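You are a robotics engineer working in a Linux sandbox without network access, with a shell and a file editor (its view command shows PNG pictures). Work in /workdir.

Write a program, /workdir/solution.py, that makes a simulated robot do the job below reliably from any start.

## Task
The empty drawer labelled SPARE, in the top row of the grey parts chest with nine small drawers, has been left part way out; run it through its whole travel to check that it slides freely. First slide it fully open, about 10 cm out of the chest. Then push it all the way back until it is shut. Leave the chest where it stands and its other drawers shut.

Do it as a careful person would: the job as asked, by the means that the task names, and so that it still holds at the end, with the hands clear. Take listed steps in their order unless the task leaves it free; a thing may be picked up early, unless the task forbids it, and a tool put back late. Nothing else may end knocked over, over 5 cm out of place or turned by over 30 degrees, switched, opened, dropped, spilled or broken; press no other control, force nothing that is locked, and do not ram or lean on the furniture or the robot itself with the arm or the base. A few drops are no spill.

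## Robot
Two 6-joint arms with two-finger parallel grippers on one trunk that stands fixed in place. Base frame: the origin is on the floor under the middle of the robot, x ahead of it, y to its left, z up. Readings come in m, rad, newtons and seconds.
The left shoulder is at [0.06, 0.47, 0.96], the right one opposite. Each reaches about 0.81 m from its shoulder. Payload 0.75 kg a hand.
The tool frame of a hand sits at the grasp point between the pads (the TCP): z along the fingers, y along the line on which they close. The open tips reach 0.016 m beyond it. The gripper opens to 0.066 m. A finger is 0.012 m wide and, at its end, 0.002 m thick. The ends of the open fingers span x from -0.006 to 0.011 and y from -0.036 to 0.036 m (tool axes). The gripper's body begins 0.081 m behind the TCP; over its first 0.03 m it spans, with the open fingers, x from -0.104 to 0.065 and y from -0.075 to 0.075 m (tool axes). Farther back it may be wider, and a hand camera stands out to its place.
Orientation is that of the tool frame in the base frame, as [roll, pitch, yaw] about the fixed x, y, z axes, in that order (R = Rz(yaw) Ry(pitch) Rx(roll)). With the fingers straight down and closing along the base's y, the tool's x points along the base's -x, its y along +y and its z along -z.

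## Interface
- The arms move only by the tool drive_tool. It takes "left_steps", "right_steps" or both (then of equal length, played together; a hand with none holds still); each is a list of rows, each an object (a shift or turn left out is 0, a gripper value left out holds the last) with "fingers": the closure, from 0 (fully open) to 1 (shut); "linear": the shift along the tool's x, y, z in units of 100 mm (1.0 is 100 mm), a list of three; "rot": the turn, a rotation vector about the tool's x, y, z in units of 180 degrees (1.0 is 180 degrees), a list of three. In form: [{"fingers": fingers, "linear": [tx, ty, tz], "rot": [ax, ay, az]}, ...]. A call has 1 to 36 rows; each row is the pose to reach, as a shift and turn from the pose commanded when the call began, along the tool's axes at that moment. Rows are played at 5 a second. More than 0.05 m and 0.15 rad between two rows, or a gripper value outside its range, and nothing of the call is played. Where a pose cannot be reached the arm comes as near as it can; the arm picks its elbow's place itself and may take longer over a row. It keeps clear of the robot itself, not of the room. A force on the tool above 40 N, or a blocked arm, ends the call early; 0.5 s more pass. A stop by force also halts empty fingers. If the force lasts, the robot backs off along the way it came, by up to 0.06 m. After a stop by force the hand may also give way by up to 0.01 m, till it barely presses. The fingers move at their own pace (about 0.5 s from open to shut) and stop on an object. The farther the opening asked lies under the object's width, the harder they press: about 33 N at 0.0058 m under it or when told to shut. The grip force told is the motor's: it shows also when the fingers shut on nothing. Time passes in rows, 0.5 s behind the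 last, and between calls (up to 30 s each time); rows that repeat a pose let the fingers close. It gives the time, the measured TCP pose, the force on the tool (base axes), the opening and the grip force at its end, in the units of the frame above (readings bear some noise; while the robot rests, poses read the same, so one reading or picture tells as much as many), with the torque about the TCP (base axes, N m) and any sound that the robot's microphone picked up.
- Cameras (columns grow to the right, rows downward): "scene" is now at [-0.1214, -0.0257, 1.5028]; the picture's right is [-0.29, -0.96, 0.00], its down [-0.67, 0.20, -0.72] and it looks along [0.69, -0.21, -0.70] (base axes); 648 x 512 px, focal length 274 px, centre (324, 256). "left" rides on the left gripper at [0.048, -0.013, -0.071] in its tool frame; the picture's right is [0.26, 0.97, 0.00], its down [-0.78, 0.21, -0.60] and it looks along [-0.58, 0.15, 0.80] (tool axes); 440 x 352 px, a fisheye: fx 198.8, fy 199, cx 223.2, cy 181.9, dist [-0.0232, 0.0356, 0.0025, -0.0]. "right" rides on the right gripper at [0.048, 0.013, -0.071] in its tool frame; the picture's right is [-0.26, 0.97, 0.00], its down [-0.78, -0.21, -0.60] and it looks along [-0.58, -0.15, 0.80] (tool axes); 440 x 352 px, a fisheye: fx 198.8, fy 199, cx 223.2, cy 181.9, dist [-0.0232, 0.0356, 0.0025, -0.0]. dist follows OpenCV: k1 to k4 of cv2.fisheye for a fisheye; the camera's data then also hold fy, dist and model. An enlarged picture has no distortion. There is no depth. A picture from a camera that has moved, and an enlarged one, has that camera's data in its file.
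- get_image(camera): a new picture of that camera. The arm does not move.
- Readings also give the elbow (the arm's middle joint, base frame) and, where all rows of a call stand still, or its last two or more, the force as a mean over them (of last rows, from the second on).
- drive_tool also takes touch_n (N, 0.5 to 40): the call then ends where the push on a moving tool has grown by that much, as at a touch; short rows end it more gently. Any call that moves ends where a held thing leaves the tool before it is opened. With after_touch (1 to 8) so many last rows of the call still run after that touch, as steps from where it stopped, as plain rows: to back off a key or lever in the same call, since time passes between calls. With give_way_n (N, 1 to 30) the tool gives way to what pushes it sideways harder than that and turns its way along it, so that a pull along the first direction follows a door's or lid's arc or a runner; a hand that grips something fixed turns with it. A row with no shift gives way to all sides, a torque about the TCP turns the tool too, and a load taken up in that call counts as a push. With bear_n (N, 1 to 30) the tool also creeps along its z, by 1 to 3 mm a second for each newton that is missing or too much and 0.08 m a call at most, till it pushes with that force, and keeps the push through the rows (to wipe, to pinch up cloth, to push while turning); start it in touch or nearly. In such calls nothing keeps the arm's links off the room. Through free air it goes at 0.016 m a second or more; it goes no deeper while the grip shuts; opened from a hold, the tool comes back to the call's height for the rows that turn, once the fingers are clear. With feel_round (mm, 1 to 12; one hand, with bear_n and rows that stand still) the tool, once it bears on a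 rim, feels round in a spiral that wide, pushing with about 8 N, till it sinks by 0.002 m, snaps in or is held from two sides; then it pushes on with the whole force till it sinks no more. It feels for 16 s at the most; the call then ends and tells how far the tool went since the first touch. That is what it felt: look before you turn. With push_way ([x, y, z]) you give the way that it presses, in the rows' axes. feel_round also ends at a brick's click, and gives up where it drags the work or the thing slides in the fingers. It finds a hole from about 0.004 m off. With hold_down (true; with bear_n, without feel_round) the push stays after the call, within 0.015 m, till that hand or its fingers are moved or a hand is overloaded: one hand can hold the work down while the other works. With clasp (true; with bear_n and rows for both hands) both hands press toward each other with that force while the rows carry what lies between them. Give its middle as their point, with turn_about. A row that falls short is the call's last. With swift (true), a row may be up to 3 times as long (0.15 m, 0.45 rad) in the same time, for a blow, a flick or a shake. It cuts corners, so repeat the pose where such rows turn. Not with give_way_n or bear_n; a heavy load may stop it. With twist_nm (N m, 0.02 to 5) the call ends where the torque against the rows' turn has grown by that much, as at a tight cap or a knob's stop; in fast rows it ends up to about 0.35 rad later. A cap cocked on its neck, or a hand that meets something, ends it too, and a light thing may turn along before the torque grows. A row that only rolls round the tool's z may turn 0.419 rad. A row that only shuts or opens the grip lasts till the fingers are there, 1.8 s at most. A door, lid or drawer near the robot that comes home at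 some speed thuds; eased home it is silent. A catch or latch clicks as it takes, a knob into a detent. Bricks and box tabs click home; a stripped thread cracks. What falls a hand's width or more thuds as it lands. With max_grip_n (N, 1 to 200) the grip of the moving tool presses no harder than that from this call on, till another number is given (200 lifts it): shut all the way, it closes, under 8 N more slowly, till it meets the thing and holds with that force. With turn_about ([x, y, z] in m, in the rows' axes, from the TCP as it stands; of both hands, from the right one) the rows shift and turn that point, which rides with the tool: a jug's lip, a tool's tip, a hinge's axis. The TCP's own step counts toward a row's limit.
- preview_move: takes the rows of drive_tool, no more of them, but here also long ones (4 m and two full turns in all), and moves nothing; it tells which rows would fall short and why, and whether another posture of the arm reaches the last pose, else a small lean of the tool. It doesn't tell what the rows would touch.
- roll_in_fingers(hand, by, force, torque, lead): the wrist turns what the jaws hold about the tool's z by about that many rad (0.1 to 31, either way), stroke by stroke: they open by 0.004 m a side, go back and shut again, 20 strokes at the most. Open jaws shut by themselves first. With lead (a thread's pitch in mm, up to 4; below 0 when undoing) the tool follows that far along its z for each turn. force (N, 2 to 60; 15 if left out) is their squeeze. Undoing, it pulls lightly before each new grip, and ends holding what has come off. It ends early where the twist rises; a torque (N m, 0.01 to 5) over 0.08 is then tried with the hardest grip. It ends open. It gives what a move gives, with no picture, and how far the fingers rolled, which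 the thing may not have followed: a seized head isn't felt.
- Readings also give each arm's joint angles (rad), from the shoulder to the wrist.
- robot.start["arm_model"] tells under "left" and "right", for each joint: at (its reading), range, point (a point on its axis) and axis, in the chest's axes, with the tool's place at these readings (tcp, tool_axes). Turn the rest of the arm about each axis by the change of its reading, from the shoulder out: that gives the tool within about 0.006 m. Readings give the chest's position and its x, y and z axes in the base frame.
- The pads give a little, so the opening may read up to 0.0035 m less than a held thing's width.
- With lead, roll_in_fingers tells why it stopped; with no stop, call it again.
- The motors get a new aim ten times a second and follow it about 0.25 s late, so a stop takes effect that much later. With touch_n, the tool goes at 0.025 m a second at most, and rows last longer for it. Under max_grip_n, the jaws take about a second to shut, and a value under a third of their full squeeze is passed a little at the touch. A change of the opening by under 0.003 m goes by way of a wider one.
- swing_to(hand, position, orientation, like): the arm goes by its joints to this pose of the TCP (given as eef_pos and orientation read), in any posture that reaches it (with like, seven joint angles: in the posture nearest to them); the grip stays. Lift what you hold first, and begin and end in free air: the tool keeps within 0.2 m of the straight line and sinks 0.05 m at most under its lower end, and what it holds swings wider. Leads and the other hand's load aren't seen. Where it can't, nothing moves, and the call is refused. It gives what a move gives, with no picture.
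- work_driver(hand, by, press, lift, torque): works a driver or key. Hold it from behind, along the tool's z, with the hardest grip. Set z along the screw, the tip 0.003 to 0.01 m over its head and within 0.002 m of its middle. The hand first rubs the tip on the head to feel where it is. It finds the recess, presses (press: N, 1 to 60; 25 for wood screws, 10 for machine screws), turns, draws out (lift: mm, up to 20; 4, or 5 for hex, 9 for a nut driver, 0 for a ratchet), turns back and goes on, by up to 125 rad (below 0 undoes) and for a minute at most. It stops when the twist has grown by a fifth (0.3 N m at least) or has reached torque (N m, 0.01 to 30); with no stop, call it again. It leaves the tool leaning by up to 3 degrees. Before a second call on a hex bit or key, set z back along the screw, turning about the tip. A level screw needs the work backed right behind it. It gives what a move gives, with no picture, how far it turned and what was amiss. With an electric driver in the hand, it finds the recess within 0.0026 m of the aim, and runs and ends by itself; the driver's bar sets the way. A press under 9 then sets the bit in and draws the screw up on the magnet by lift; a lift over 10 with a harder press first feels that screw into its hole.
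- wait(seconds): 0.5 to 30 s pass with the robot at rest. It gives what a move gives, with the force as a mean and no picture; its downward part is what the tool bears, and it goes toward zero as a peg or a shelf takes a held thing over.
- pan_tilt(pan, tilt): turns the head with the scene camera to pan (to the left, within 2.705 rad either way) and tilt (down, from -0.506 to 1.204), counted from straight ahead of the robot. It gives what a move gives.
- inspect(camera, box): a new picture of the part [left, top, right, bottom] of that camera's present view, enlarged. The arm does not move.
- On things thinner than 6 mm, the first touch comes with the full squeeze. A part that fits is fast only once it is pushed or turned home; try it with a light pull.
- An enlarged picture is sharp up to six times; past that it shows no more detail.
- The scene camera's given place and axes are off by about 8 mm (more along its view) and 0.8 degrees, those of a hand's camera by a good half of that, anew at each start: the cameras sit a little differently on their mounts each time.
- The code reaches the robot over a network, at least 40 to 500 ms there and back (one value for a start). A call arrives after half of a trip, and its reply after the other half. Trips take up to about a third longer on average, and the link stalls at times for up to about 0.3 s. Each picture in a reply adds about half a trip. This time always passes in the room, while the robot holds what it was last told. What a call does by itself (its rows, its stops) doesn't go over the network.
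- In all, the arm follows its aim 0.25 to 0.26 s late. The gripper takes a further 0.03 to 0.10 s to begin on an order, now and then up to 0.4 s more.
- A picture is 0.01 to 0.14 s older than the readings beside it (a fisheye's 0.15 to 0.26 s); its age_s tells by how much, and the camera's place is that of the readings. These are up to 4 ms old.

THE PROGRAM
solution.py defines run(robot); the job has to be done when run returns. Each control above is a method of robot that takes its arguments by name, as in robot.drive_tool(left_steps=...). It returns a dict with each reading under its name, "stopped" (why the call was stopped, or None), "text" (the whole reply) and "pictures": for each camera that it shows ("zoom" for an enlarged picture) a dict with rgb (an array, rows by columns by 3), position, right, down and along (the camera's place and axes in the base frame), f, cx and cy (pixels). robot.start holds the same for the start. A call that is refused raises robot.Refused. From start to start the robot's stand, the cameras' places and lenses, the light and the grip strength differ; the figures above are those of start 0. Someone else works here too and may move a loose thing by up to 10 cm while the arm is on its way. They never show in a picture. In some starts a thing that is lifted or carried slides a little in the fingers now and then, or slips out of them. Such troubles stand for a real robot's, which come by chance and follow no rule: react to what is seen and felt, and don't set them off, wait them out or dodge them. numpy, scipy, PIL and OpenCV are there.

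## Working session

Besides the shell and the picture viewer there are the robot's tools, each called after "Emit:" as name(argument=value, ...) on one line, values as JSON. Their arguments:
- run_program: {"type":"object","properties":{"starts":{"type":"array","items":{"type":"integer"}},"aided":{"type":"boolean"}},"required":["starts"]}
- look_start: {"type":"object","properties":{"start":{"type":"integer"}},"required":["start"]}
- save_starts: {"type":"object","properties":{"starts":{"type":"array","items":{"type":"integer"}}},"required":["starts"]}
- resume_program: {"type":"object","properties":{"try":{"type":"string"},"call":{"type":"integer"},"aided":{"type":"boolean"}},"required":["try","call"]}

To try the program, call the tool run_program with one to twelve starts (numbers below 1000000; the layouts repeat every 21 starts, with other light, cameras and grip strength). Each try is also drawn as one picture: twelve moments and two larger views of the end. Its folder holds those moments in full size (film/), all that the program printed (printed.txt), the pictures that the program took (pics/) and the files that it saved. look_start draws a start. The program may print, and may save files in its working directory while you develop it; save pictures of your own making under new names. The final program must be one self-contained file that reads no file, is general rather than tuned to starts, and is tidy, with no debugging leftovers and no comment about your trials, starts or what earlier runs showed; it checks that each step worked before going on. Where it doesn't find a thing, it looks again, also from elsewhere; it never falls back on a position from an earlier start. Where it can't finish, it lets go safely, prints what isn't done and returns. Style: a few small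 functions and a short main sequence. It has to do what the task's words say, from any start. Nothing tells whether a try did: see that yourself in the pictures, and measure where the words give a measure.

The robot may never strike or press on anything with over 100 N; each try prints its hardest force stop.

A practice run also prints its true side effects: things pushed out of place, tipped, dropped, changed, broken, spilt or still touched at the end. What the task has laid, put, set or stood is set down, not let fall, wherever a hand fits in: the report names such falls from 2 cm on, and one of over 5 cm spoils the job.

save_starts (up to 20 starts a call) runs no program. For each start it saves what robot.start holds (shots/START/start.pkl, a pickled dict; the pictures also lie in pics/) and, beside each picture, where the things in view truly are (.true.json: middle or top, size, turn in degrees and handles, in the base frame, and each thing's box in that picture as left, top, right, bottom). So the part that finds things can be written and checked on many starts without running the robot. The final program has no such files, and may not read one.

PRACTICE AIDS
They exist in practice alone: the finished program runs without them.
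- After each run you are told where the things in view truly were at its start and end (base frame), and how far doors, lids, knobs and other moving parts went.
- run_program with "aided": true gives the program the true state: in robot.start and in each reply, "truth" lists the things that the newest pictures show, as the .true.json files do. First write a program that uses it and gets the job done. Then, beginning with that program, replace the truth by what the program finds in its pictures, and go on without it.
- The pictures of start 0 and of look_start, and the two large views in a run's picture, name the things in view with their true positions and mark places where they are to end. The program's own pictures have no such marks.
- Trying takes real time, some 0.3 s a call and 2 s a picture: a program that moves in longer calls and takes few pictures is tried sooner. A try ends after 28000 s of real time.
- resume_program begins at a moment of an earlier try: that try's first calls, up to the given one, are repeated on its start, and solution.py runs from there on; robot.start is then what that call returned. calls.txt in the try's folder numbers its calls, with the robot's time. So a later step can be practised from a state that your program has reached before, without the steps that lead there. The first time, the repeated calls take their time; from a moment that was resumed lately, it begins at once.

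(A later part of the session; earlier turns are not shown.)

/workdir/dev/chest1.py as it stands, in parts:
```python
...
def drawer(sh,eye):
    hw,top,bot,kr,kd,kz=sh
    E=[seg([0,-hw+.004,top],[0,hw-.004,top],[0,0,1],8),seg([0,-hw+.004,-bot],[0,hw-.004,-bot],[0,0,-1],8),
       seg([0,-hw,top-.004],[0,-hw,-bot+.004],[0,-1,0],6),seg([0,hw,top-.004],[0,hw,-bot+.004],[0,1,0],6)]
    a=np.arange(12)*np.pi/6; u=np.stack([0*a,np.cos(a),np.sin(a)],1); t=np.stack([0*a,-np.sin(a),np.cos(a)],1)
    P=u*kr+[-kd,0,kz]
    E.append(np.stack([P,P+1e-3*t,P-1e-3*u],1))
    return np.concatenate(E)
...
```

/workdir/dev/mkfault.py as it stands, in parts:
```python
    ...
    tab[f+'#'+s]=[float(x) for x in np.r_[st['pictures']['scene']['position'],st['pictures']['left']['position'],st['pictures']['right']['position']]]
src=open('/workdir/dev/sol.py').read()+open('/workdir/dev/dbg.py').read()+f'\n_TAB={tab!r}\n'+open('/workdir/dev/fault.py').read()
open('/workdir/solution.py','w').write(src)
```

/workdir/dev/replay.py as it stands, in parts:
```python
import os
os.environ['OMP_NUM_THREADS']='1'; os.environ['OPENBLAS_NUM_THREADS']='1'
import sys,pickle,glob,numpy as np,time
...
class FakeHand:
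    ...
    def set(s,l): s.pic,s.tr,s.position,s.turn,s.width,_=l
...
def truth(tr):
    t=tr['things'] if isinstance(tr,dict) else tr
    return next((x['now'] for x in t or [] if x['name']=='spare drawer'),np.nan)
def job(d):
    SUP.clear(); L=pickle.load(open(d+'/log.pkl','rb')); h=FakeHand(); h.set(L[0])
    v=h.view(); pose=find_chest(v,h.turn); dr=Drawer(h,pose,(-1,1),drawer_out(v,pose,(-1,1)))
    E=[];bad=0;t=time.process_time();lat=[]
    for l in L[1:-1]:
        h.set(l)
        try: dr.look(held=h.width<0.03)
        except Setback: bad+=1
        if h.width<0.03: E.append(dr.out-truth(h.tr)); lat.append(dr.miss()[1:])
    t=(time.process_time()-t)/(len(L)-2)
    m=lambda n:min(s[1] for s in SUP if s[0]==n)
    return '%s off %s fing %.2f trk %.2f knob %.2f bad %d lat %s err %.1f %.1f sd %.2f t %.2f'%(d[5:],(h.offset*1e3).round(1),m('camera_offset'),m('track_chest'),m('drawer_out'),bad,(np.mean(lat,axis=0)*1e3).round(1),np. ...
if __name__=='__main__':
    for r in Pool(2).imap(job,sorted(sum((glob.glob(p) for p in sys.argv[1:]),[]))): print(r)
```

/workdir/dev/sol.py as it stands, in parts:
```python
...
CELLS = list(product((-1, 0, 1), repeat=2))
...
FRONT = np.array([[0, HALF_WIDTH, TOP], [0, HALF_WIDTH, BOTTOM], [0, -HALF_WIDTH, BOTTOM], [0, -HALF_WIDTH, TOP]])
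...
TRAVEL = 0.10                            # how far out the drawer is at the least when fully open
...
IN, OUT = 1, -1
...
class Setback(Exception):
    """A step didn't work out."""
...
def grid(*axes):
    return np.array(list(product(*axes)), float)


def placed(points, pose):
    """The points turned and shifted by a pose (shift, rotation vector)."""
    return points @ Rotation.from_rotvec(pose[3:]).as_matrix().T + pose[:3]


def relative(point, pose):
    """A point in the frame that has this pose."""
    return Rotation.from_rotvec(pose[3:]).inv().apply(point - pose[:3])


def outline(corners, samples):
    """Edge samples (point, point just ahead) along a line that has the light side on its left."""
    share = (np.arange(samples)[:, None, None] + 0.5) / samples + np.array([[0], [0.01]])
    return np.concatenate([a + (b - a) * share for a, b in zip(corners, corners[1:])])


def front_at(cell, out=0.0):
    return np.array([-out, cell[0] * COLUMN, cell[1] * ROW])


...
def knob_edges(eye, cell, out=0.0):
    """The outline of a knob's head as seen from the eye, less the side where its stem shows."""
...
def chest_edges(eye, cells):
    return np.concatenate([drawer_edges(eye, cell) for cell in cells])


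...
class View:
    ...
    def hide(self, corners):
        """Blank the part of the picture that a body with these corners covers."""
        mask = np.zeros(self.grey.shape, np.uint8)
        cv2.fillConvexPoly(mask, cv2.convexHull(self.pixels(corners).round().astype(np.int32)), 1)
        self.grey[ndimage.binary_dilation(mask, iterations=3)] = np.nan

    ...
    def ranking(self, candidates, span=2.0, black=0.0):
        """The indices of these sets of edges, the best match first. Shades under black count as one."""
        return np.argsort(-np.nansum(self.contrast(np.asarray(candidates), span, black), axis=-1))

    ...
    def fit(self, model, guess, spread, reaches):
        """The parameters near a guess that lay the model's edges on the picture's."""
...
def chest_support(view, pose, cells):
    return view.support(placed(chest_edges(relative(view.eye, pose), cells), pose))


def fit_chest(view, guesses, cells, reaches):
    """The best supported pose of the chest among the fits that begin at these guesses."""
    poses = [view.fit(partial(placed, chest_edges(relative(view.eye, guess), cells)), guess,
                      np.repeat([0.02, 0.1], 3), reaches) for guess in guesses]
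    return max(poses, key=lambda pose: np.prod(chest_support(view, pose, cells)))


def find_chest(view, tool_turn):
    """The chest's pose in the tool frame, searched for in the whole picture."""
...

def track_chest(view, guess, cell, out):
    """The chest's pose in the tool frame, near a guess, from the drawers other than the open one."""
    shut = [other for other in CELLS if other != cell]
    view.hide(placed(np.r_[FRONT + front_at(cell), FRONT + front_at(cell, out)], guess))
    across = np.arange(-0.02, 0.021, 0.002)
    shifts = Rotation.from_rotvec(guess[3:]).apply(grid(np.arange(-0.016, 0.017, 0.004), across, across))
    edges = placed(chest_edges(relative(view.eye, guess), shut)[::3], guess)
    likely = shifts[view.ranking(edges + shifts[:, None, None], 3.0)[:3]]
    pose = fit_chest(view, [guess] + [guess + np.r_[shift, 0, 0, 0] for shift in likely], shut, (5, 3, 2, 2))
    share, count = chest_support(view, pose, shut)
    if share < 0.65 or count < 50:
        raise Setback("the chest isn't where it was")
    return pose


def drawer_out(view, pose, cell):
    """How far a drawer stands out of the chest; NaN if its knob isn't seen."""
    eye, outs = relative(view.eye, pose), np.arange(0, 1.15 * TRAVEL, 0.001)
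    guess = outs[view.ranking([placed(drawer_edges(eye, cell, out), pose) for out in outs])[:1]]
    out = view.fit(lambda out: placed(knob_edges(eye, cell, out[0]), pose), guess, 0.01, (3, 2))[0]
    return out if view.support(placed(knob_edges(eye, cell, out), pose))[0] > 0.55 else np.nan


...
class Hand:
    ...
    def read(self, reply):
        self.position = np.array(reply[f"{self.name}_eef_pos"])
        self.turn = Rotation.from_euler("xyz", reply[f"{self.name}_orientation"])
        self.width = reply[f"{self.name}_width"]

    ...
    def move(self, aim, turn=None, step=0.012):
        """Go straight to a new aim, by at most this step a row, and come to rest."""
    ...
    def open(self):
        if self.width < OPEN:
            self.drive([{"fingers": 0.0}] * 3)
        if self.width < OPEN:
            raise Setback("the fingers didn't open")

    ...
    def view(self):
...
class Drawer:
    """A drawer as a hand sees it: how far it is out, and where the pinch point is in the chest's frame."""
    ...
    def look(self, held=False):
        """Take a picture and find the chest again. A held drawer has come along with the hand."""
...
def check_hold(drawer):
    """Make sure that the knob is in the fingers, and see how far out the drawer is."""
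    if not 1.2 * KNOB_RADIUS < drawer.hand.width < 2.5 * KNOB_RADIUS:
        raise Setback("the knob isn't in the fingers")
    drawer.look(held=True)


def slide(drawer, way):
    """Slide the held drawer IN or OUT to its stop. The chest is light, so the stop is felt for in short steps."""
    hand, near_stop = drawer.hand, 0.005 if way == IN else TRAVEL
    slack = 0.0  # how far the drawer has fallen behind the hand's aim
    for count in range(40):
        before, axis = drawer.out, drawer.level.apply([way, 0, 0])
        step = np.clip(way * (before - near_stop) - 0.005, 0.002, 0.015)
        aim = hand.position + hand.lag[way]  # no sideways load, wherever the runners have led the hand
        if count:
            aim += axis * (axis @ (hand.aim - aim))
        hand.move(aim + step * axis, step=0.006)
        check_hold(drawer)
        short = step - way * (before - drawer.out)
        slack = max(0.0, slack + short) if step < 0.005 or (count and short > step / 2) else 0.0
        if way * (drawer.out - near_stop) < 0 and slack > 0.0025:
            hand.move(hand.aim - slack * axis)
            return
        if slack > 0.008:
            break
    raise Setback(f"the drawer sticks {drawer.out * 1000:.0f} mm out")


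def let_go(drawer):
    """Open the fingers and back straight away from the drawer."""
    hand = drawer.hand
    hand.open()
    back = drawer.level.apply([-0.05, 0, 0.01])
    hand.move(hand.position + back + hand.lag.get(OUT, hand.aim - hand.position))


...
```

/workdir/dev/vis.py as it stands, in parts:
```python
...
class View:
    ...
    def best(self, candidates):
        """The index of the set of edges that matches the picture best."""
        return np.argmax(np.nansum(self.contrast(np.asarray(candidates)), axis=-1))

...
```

```bash
cd /workdir && cp dev/sol_v2.py solution.py; sed -n '8,40p' runs/012_start1011/trace.txt | cut -c1-136
```

```text
 44.0 - out  35.5 miss    2.1    0.4    1.2 | p  445.1  -16.3  923.2 | lag    1.9   -2.5   -1.0 | F   -7.8   17.1    3.2 | w 66.0 | 35.0
 50.2 H out  33.6 miss    2.1   -0.8    0.9 | p  448.0  -16.6  923.3 | lag   -1.0   -2.2   -1.1 | F   -1.5    3.2    4.1 | w 13.1 | 34.0
 54.1 H out  45.3 miss    2.1   -0.2    1.6 | p  433.8  -16.5  923.5 | lag   -1.8    0.9   16.4 | F    9.0  -18.5   -5.7 | w 13.1 | 48.4
 57.6 H out  63.2 miss    2.1   -0.1    1.5 | p  415.9  -16.7  923.4 | lag    1.1    1.5   16.7 | F    4.9  -12.6   -7.4 | w 13.1 | 66.2
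 60.8 H out  77.1 miss    2.1   -0.3    1.3 | p  401.9  -16.6  923.4 | lag    0.1    1.1   16.6 | F    7.2  -20.1   -7.6 | w 13.1 | 80.2
 63.9 H out  91.3 miss    2.1    0.1    1.5 | p  388.0  -16.8  923.5 | lag   -1.0    1.4   16.5 | F    7.5  -20.5   -8.3 | w 13.1 | 94.3
 66.5 H out  95.0 miss    2.1   -0.0    1.5 | p  384.6  -16.9  923.6 | lag   -1.4    0.9   16.5 | F    6.3  -16.0   -7.5 | w 13.1 | 97.5
 69.4 H out  97.1 miss    2.1   -0.1    1.5 | p  382.4  -16.6  923.5 | lag   -1.2    0.5   16.7 | F    5.8  -13.4   -8.0 | w 13.1 | 99.7
 72.1 H out  98.6 miss    2.1   -0.1    1.6 | p  380.8  -16.8  923.5 | lag   -1.6    0.9   16.6 | F    6.1  -14.2   -8.3 | w 13.1 | 101.
 75.3 H out 100.8 miss    2.1    0.4    1.5 | p  378.7  -17.0  923.5 | lag   -1.5    1.0   16.6 | F    5.7  -15.1   -8.2 | w 13.1 | 103.
 78.1 H out 102.9 miss    2.1    0.4    1.5 | p  376.9  -17.0  923.5 | lag   -1.7    0.8   16.6 | F    6.3  -12.6   -8.8 | w 13.1 | 105.
 82.3 H out 102.4 miss    2.1    0.1    1.3 | p  376.2  -16.0  923.7 | lag   -3.0   -0.2   16.4 | F    8.1  -13.4   -8.2 | w 13.1 | 105.
 90.0 H out  86.7 miss    2.1    0.2    1.4 | p  391.4  -15.6  923.5 | lag    0.9   -3.0   -0.9 | F   -6.5   18.0    3.6 | w 13.1 | 89.1
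 96.8 H out  72.6 miss    2.1   -0.1    1.1 | p  405.7  -15.5  923.6 | lag    1.7   -3.2   -1.1 | F   -7.7   17.7    2.5 | w 13.1 | 74.8
100.3 H out  56.5 miss    2.1    0.0    1.3 | p  421.2  -15.6  923.5 | lag    1.2   -3.0   -0.9 | F   -8.6   19.6    3.6 | w 13.1 | 59.2
103.7 H out  44.6 miss    2.1   -0.5    0.8 | p  435.5  -15.6  923.7 | lag    1.9   -3.1   -1.2 | F   -8.9   17.8    3.1 | w 13.1 | 45.1
107.5 H out  28.5 miss    2.1   -0.1    1.0 | p  451.5  -15.7  923.6 | lag    0.9   -2.9   -0.9 | F   -8.6   19.1    3.2 | w 13.1 | 29.2
110.4 H out  11.4 miss    2.1   -0.2    1.4 | p  467.3  -15.6  923.6 | lag    0.1   -3.1   -1.0 | F  -10.3   19.6    2.2 | w 13.1 | 13.3
113.4 H out   9.6 miss    2.1   -0.4    1.3 | p  468.9  -15.6  923.6 | lag    0.5   -2.5   -1.0 | F  -11.1   19.7    2.8 | w 13.1 | 11.8
116.6 H out   8.3 miss    2.1    0.1    1.3 | p  470.1  -15.7  923.6 | lag    1.3   -2.4   -1.0 | F   -5.4    8.9    2.6 | w 13.1 | 10.4
119.8 H out   6.9 miss    2.1   -0.3    1.5 | p  471.2  -15.7  923.5 | lag    2.2   -2.5   -0.9 | F   -7.6   14.2    1.7 | w 13.1 | 9.3 
122.9 H out   5.0 miss    2.1   -0.2    1.1 | p  473.3  -15.6  923.7 | lag    2.1   -2.7   -1.2 | F  -11.4   19.1    0.9 | w 13.1 | 7.3 
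125.8 H out   2.8 miss    2.1    0.1    1.4 | p  475.4  -15.6  923.6 | lag    2.0   -2.6   -0.9 | F  -10.1   20.2    2.8 | w 13.1 | 5.3 
128.9 H out   1.8 miss    2.1    0.0    0.6 | p  477.9  -15.5  923.7 | lag    1.5   -2.7   -1.1 | F  -10.9   20.5    3.2 | w 13.1 | 2.7 
132.0 H out  -0.9 miss    2.1   -0.1    1.4 | p  479.7  -15.5  923.6 | lag    1.7   -2.5   -0.9 | F  -10.6   18.9    2.3 | w 13.1 | 0.9 
135.2 H out  -2.2 miss    2.1   -0.1    1.1 | p  481.7  -16.5  923.8 | lag    1.7   -1.6   -1.2 | F  -12.5   22.0    3.1 | w 13.1 | -0.0
138.8 H out  -2.8 miss    2.1    0.1    1.1 | p  482.8  -17.3  923.7 | lag    2.6   -1.7   -0.9 | F  -12.5   21.4    2.2 | w 13.1 | -0.0
```

```bash
cd /workdir && cat > dev/noise.py <<'E'
import os
os.environ['OMP_NUM_THREADS']='1'; os.environ['OPENBLAS_NUM_THREADS']='1'
import sys,pickle,glob,numpy as np,time
sys.path.insert(0,'dev'); import sol
from sol import *
from replay import FakeHand,truth
from multiprocessing import Pool
orig=sol.track_chest
def mk(reaches,spread,n):
    def track(view,guess,cell,out):
        shut=[c for c in CELLS if c!=cell]
        view.hide(placed(np.r_[FRONT + front_at(cell), FRONT + front_at(cell, out)], guess))
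        eye=relative(view.eye,guess)
        e=np.concatenate([np.concatenate([outline(FRONT[[0,1,2,3,0]]+front_at(c),n),knob_edges(eye,c)]) for c in shut])
        return view.fit(partial(placed,e),guess,np.repeat(spread,3),reaches)
    return track
V={'base':mk((5,3,2,2),(0.02,0.1),7),'long':mk((8,5,3,3,3),(0.02,0.1),7),'r.01':mk((5,3,2,2),(0.02,0.01),7),'r.003':mk((5,3,2,2),(0.02,0.003),7),'n14':mk((5,3,2,2),(0.02,0.1),14),'long.003':mk((8,5,3,3,3),(0.02,0.003),7),'n14long.003':mk((8,5,3,3,3),(0.02,0.003),14)}
def job(d):
    L=pickle.load(open(d+'/log.pkl','rb')); h=FakeHand(); h.set(L[0])
    cache=d+'/state.pkl'
    k=next(i for i,l in enumerate(L) if l[4]<0.03)
    if not os.path.exists(cache):
        sol.track_chest=orig
        v=h.view(); pose=find_chest(v,h.turn); dr=Drawer(h,pose,(-1,1),drawer_out(v,pose,(-1,1)))
        for l in L[1:k]: h.set(l); dr.look()
        pickle.dump((h.offset,{a:b for a,b in dr.__dict__.items() if a!='hand'}),open(cache,'wb'))
    h.offset,state=pickle.load(open(cache,'rb'))
    R={}
    for name,f in V.items():
        sol.track_chest=f; dr=Drawer.__new__(Drawer); dr.__dict__.update(state); dr.hand=h; E=[]
        for l in L[k:-1]:
            h.set(l); dr.look(held=True); E.append((dr.out-truth(h.tr))*1e3)
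        R[name]=np.array(E)
    return d,R
if __name__=='__main__':
    res=Pool(2).map(job,sorted(glob.glob('runs/00[78]_*')+glob.glob('runs/01[02]_*')))
    for name in V:
        D=np.concatenate([np.diff(R[name][1:]) for d,R in res]); B=[R[name][-5:].mean() for d,R in res if not d.endswith(('t22','t29'))]
        print(name,'sd %.2f p99 %.2f max %.2f'%(np.nanstd(D),np.nanpercentile(np.abs(D),99),np.nanmax(np.abs(D))),'bias %.1f..%.1f'%(min(B),max(B)))
E
time python3 dev/noise.py
```

```text
base sd 0.41 p99 1.34 max 2.11 bias -2.3..1.2
long sd 0.38 p99 1.05 max 2.22 bias -2.2..1.2
r.01 sd 0.37 p99 1.15 max 2.02 bias -2.3..1.1
r.003 sd 0.34 p99 0.92 max 2.02 bias -2.2..0.9
n14 sd 0.39 p99 1.18 max 2.18 bias -2.2..0.9
long.003 sd 0.34 p99 0.93 max 2.00 bias -2.2..0.8
n14long.003 sd 0.33 p99 0.92 max 1.91 bias -2.3..0.6
real	5m23.703s
user	8m45.765s
sys	0m56.965s
```

```bash
cd /workdir && python3 - <<'E'
s=open('dev/sol.py').read()
def rep(a,b):
    global s
    assert s.count(a)==1,a
    s=s.replace(a,b)
a=s.index('def track_chest('); b=s.index('def drawer_out(')
s=s[:a]+'''def likely_poses(view, guess, cells):
    """The few shifts of a guess at the chest's pose that match the picture best."""
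    across = np.arange(-0.02, 0.021, 0.002)
    shifts = Rotation.from_rotvec(guess[3:]).apply(grid(np.arange(-0.016, 0.017, 0.004), across, across))
    edges = placed(chest_edges(relative(view.eye, guess), cells)[::3], guess)
    return [guess + np.r_[shifts[i], 0, 0, 0] for i in view.ranking(edges + shifts[:, None, None], 3.0)[:4]]


def track_chest(view, guess, cell, out):
    """The chest's pose in the tool frame, near a guess, from the drawers other than the open one."""
    shut, reaches = [other for other in CELLS if other != cell], (7, 5, 3, 2, 2)
    view.hide(placed(np.r_[FRONT + front_at(cell), FRONT + front_at(cell, out)], guess))
    pose = fit_chest(view, [guess], shut, reaches)
    if chest_support(view, pose, shut)[0] < 0.8:
        pose = fit_chest(view, [pose] + likely_poses(view, guess, shut), shut, reaches)
    share, count = chest_support(view, pose, shut)
    if share < 0.65 or count < 50:
        raise Setback("the chest isn't where it was")
    return pose


'''+s[b:]
a=s.index('def slide('); b=s.index('def let_go(')
s=s[:a]+'''def slide(drawer, way):
    """Slide the held drawer IN or OUT to its stop. The chest is light, so the stop is felt for in short steps."""
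    hand, near_stop = drawer.hand, 0.005 if way == IN else TRAVEL
    shortfalls = []  # of the drawer behind the hand's aim, step by step
    for count in range(40):
        before, axis = drawer.out, drawer.level.apply([way, 0, 0])
        step = np.clip(way * (before - near_stop) - 0.005, 0.002, 0.015)
        aim = hand.position + hand.lag[way]  # no sideways load, wherever the runners have led the hand
        if count:
            aim += axis * (axis @ (hand.aim - aim))
        hand.move(aim + step * axis, step=0.006)
        check_hold(drawer)
        short = step - way * (before - drawer.out)
        shortfalls.append(short if step < 0.005 or (count and short > step / 2) else 0.0)
        if way * (drawer.out - near_stop) < 0 and sum(shortfalls[-2:]) > 0.0027:
            hand.move(hand.aim - sum(shortfalls[-2:]) * axis)
            return
        if sum(shortfalls[-5:]) > 0.008:
            break
    raise Setback(f"the drawer sticks {drawer.out * 1000:.0f} mm out")


'''+s[b:]
open('dev/sol.py','w').write(s)
E
python3 - <<'E'
import glob,numpy as np
fs=[];ts=[]
for d in sorted(glob.glob('/workdir/runs/00[78]_*')+glob.glob('/workdir/runs/01[02]_*')):
    R=[]
    for l in open(d+'/trace.txt'):
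        p=l.split('|'); a=p[0].split()
        if len(p)>=6 and a[1]=='H': R.append((float(a[3]),float(p[5].split()[0])))
    k=int(np.argmax([r[1]+1e-6*i for i,r in enumerate(R)]))
    for way,seq,end in((-1,R[:k+1],100),(1,R[k:],5 if '012_' in d else 0)):
        S=[]
        for c,((b,_),(o,t)) in enumerate(zip(seq,seq[1:])):
            step=np.clip(way*(b-end)-5,2,15); short=step-way*(b-o)
            S.append(short if step<5 else 0)
            if 0.3<t<104.7: fs.append(sum(S[-2:]))
        ts.append(sum(S[-2:]))
print(np.sort(fs)[-8:].round(1)); print(np.sort(ts).round(1))
E
time python3 dev/replay.py 'runs/007_*' 'runs/008_start13' 'runs/010_start32' 'runs/012_*' 'runs/010_start29' 'runs/008_start11'
```

```text
[1.2 1.3 1.3 1.3 1.3 1.6 1.7 2. ]
[0.8 1.  1.4 1.5 1.6 1.7 1.8 2.1 2.1 2.2 2.4 2.4 2.4 2.5 2.5 2.5 2.6 2.7
 2.7 2.8 2.8 3.  3.1 3.1 3.2 3.2 3.3 3.4 3.5 3.6 3.7 3.7 3.7 3.8 4.  4.
 4.  4.1 5.1 5.4]
007_start5 off [ 1.1 -5.6 -0.8] fing 0.97 trk 0.77 knob 0.79 bad 0 lat [0.1 1.2] err -1.3 0.3 sd 0.41 t 0.38
008_start11 off [-6.9 -1.4  3. ] fing 0.98 trk 0.83 knob 0.79 bad 0 lat [-0.  0.] err -0.6 0.5 sd 0.29 t 0.18
008_start13 off [-5.   2.5  4.4] fing 0.99 trk 0.74 knob 0.79 bad 0 lat [0.2 0.7] err -0.5 1.1 sd 0.45 t 0.33
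010_start29 off [ 8.4 -0.  -7.7] fing 0.98 trk 0.78 knob 0.79 bad 0 lat [-0.1  0.2] err 3.9 4.8 sd 0.23 t 0.19
010_start32 off [-4.5  1.9 11.7] fing 0.99 trk 0.80 knob 0.71 bad 0 lat [0.2 0.5] err -0.7 1.1 sd 0.41 t 0.20
012_start1011 off [-1.5 -3.3  4.2] fing 0.99 trk 0.78 knob 0.71 bad 0 lat [-0.   1.3] err -0.8 0.5 sd 0.36 t 0.31
real	0m48.873s
user	1m21.201s
sys	0m7.986s
```

```bash
cd /workdir && cp dev/sol.py solution.py && cp dev/sol.py dev/sol_v3.py && awk 'length>120' solution.py && wc -l solution.py
```

```text
486 solution.py
```

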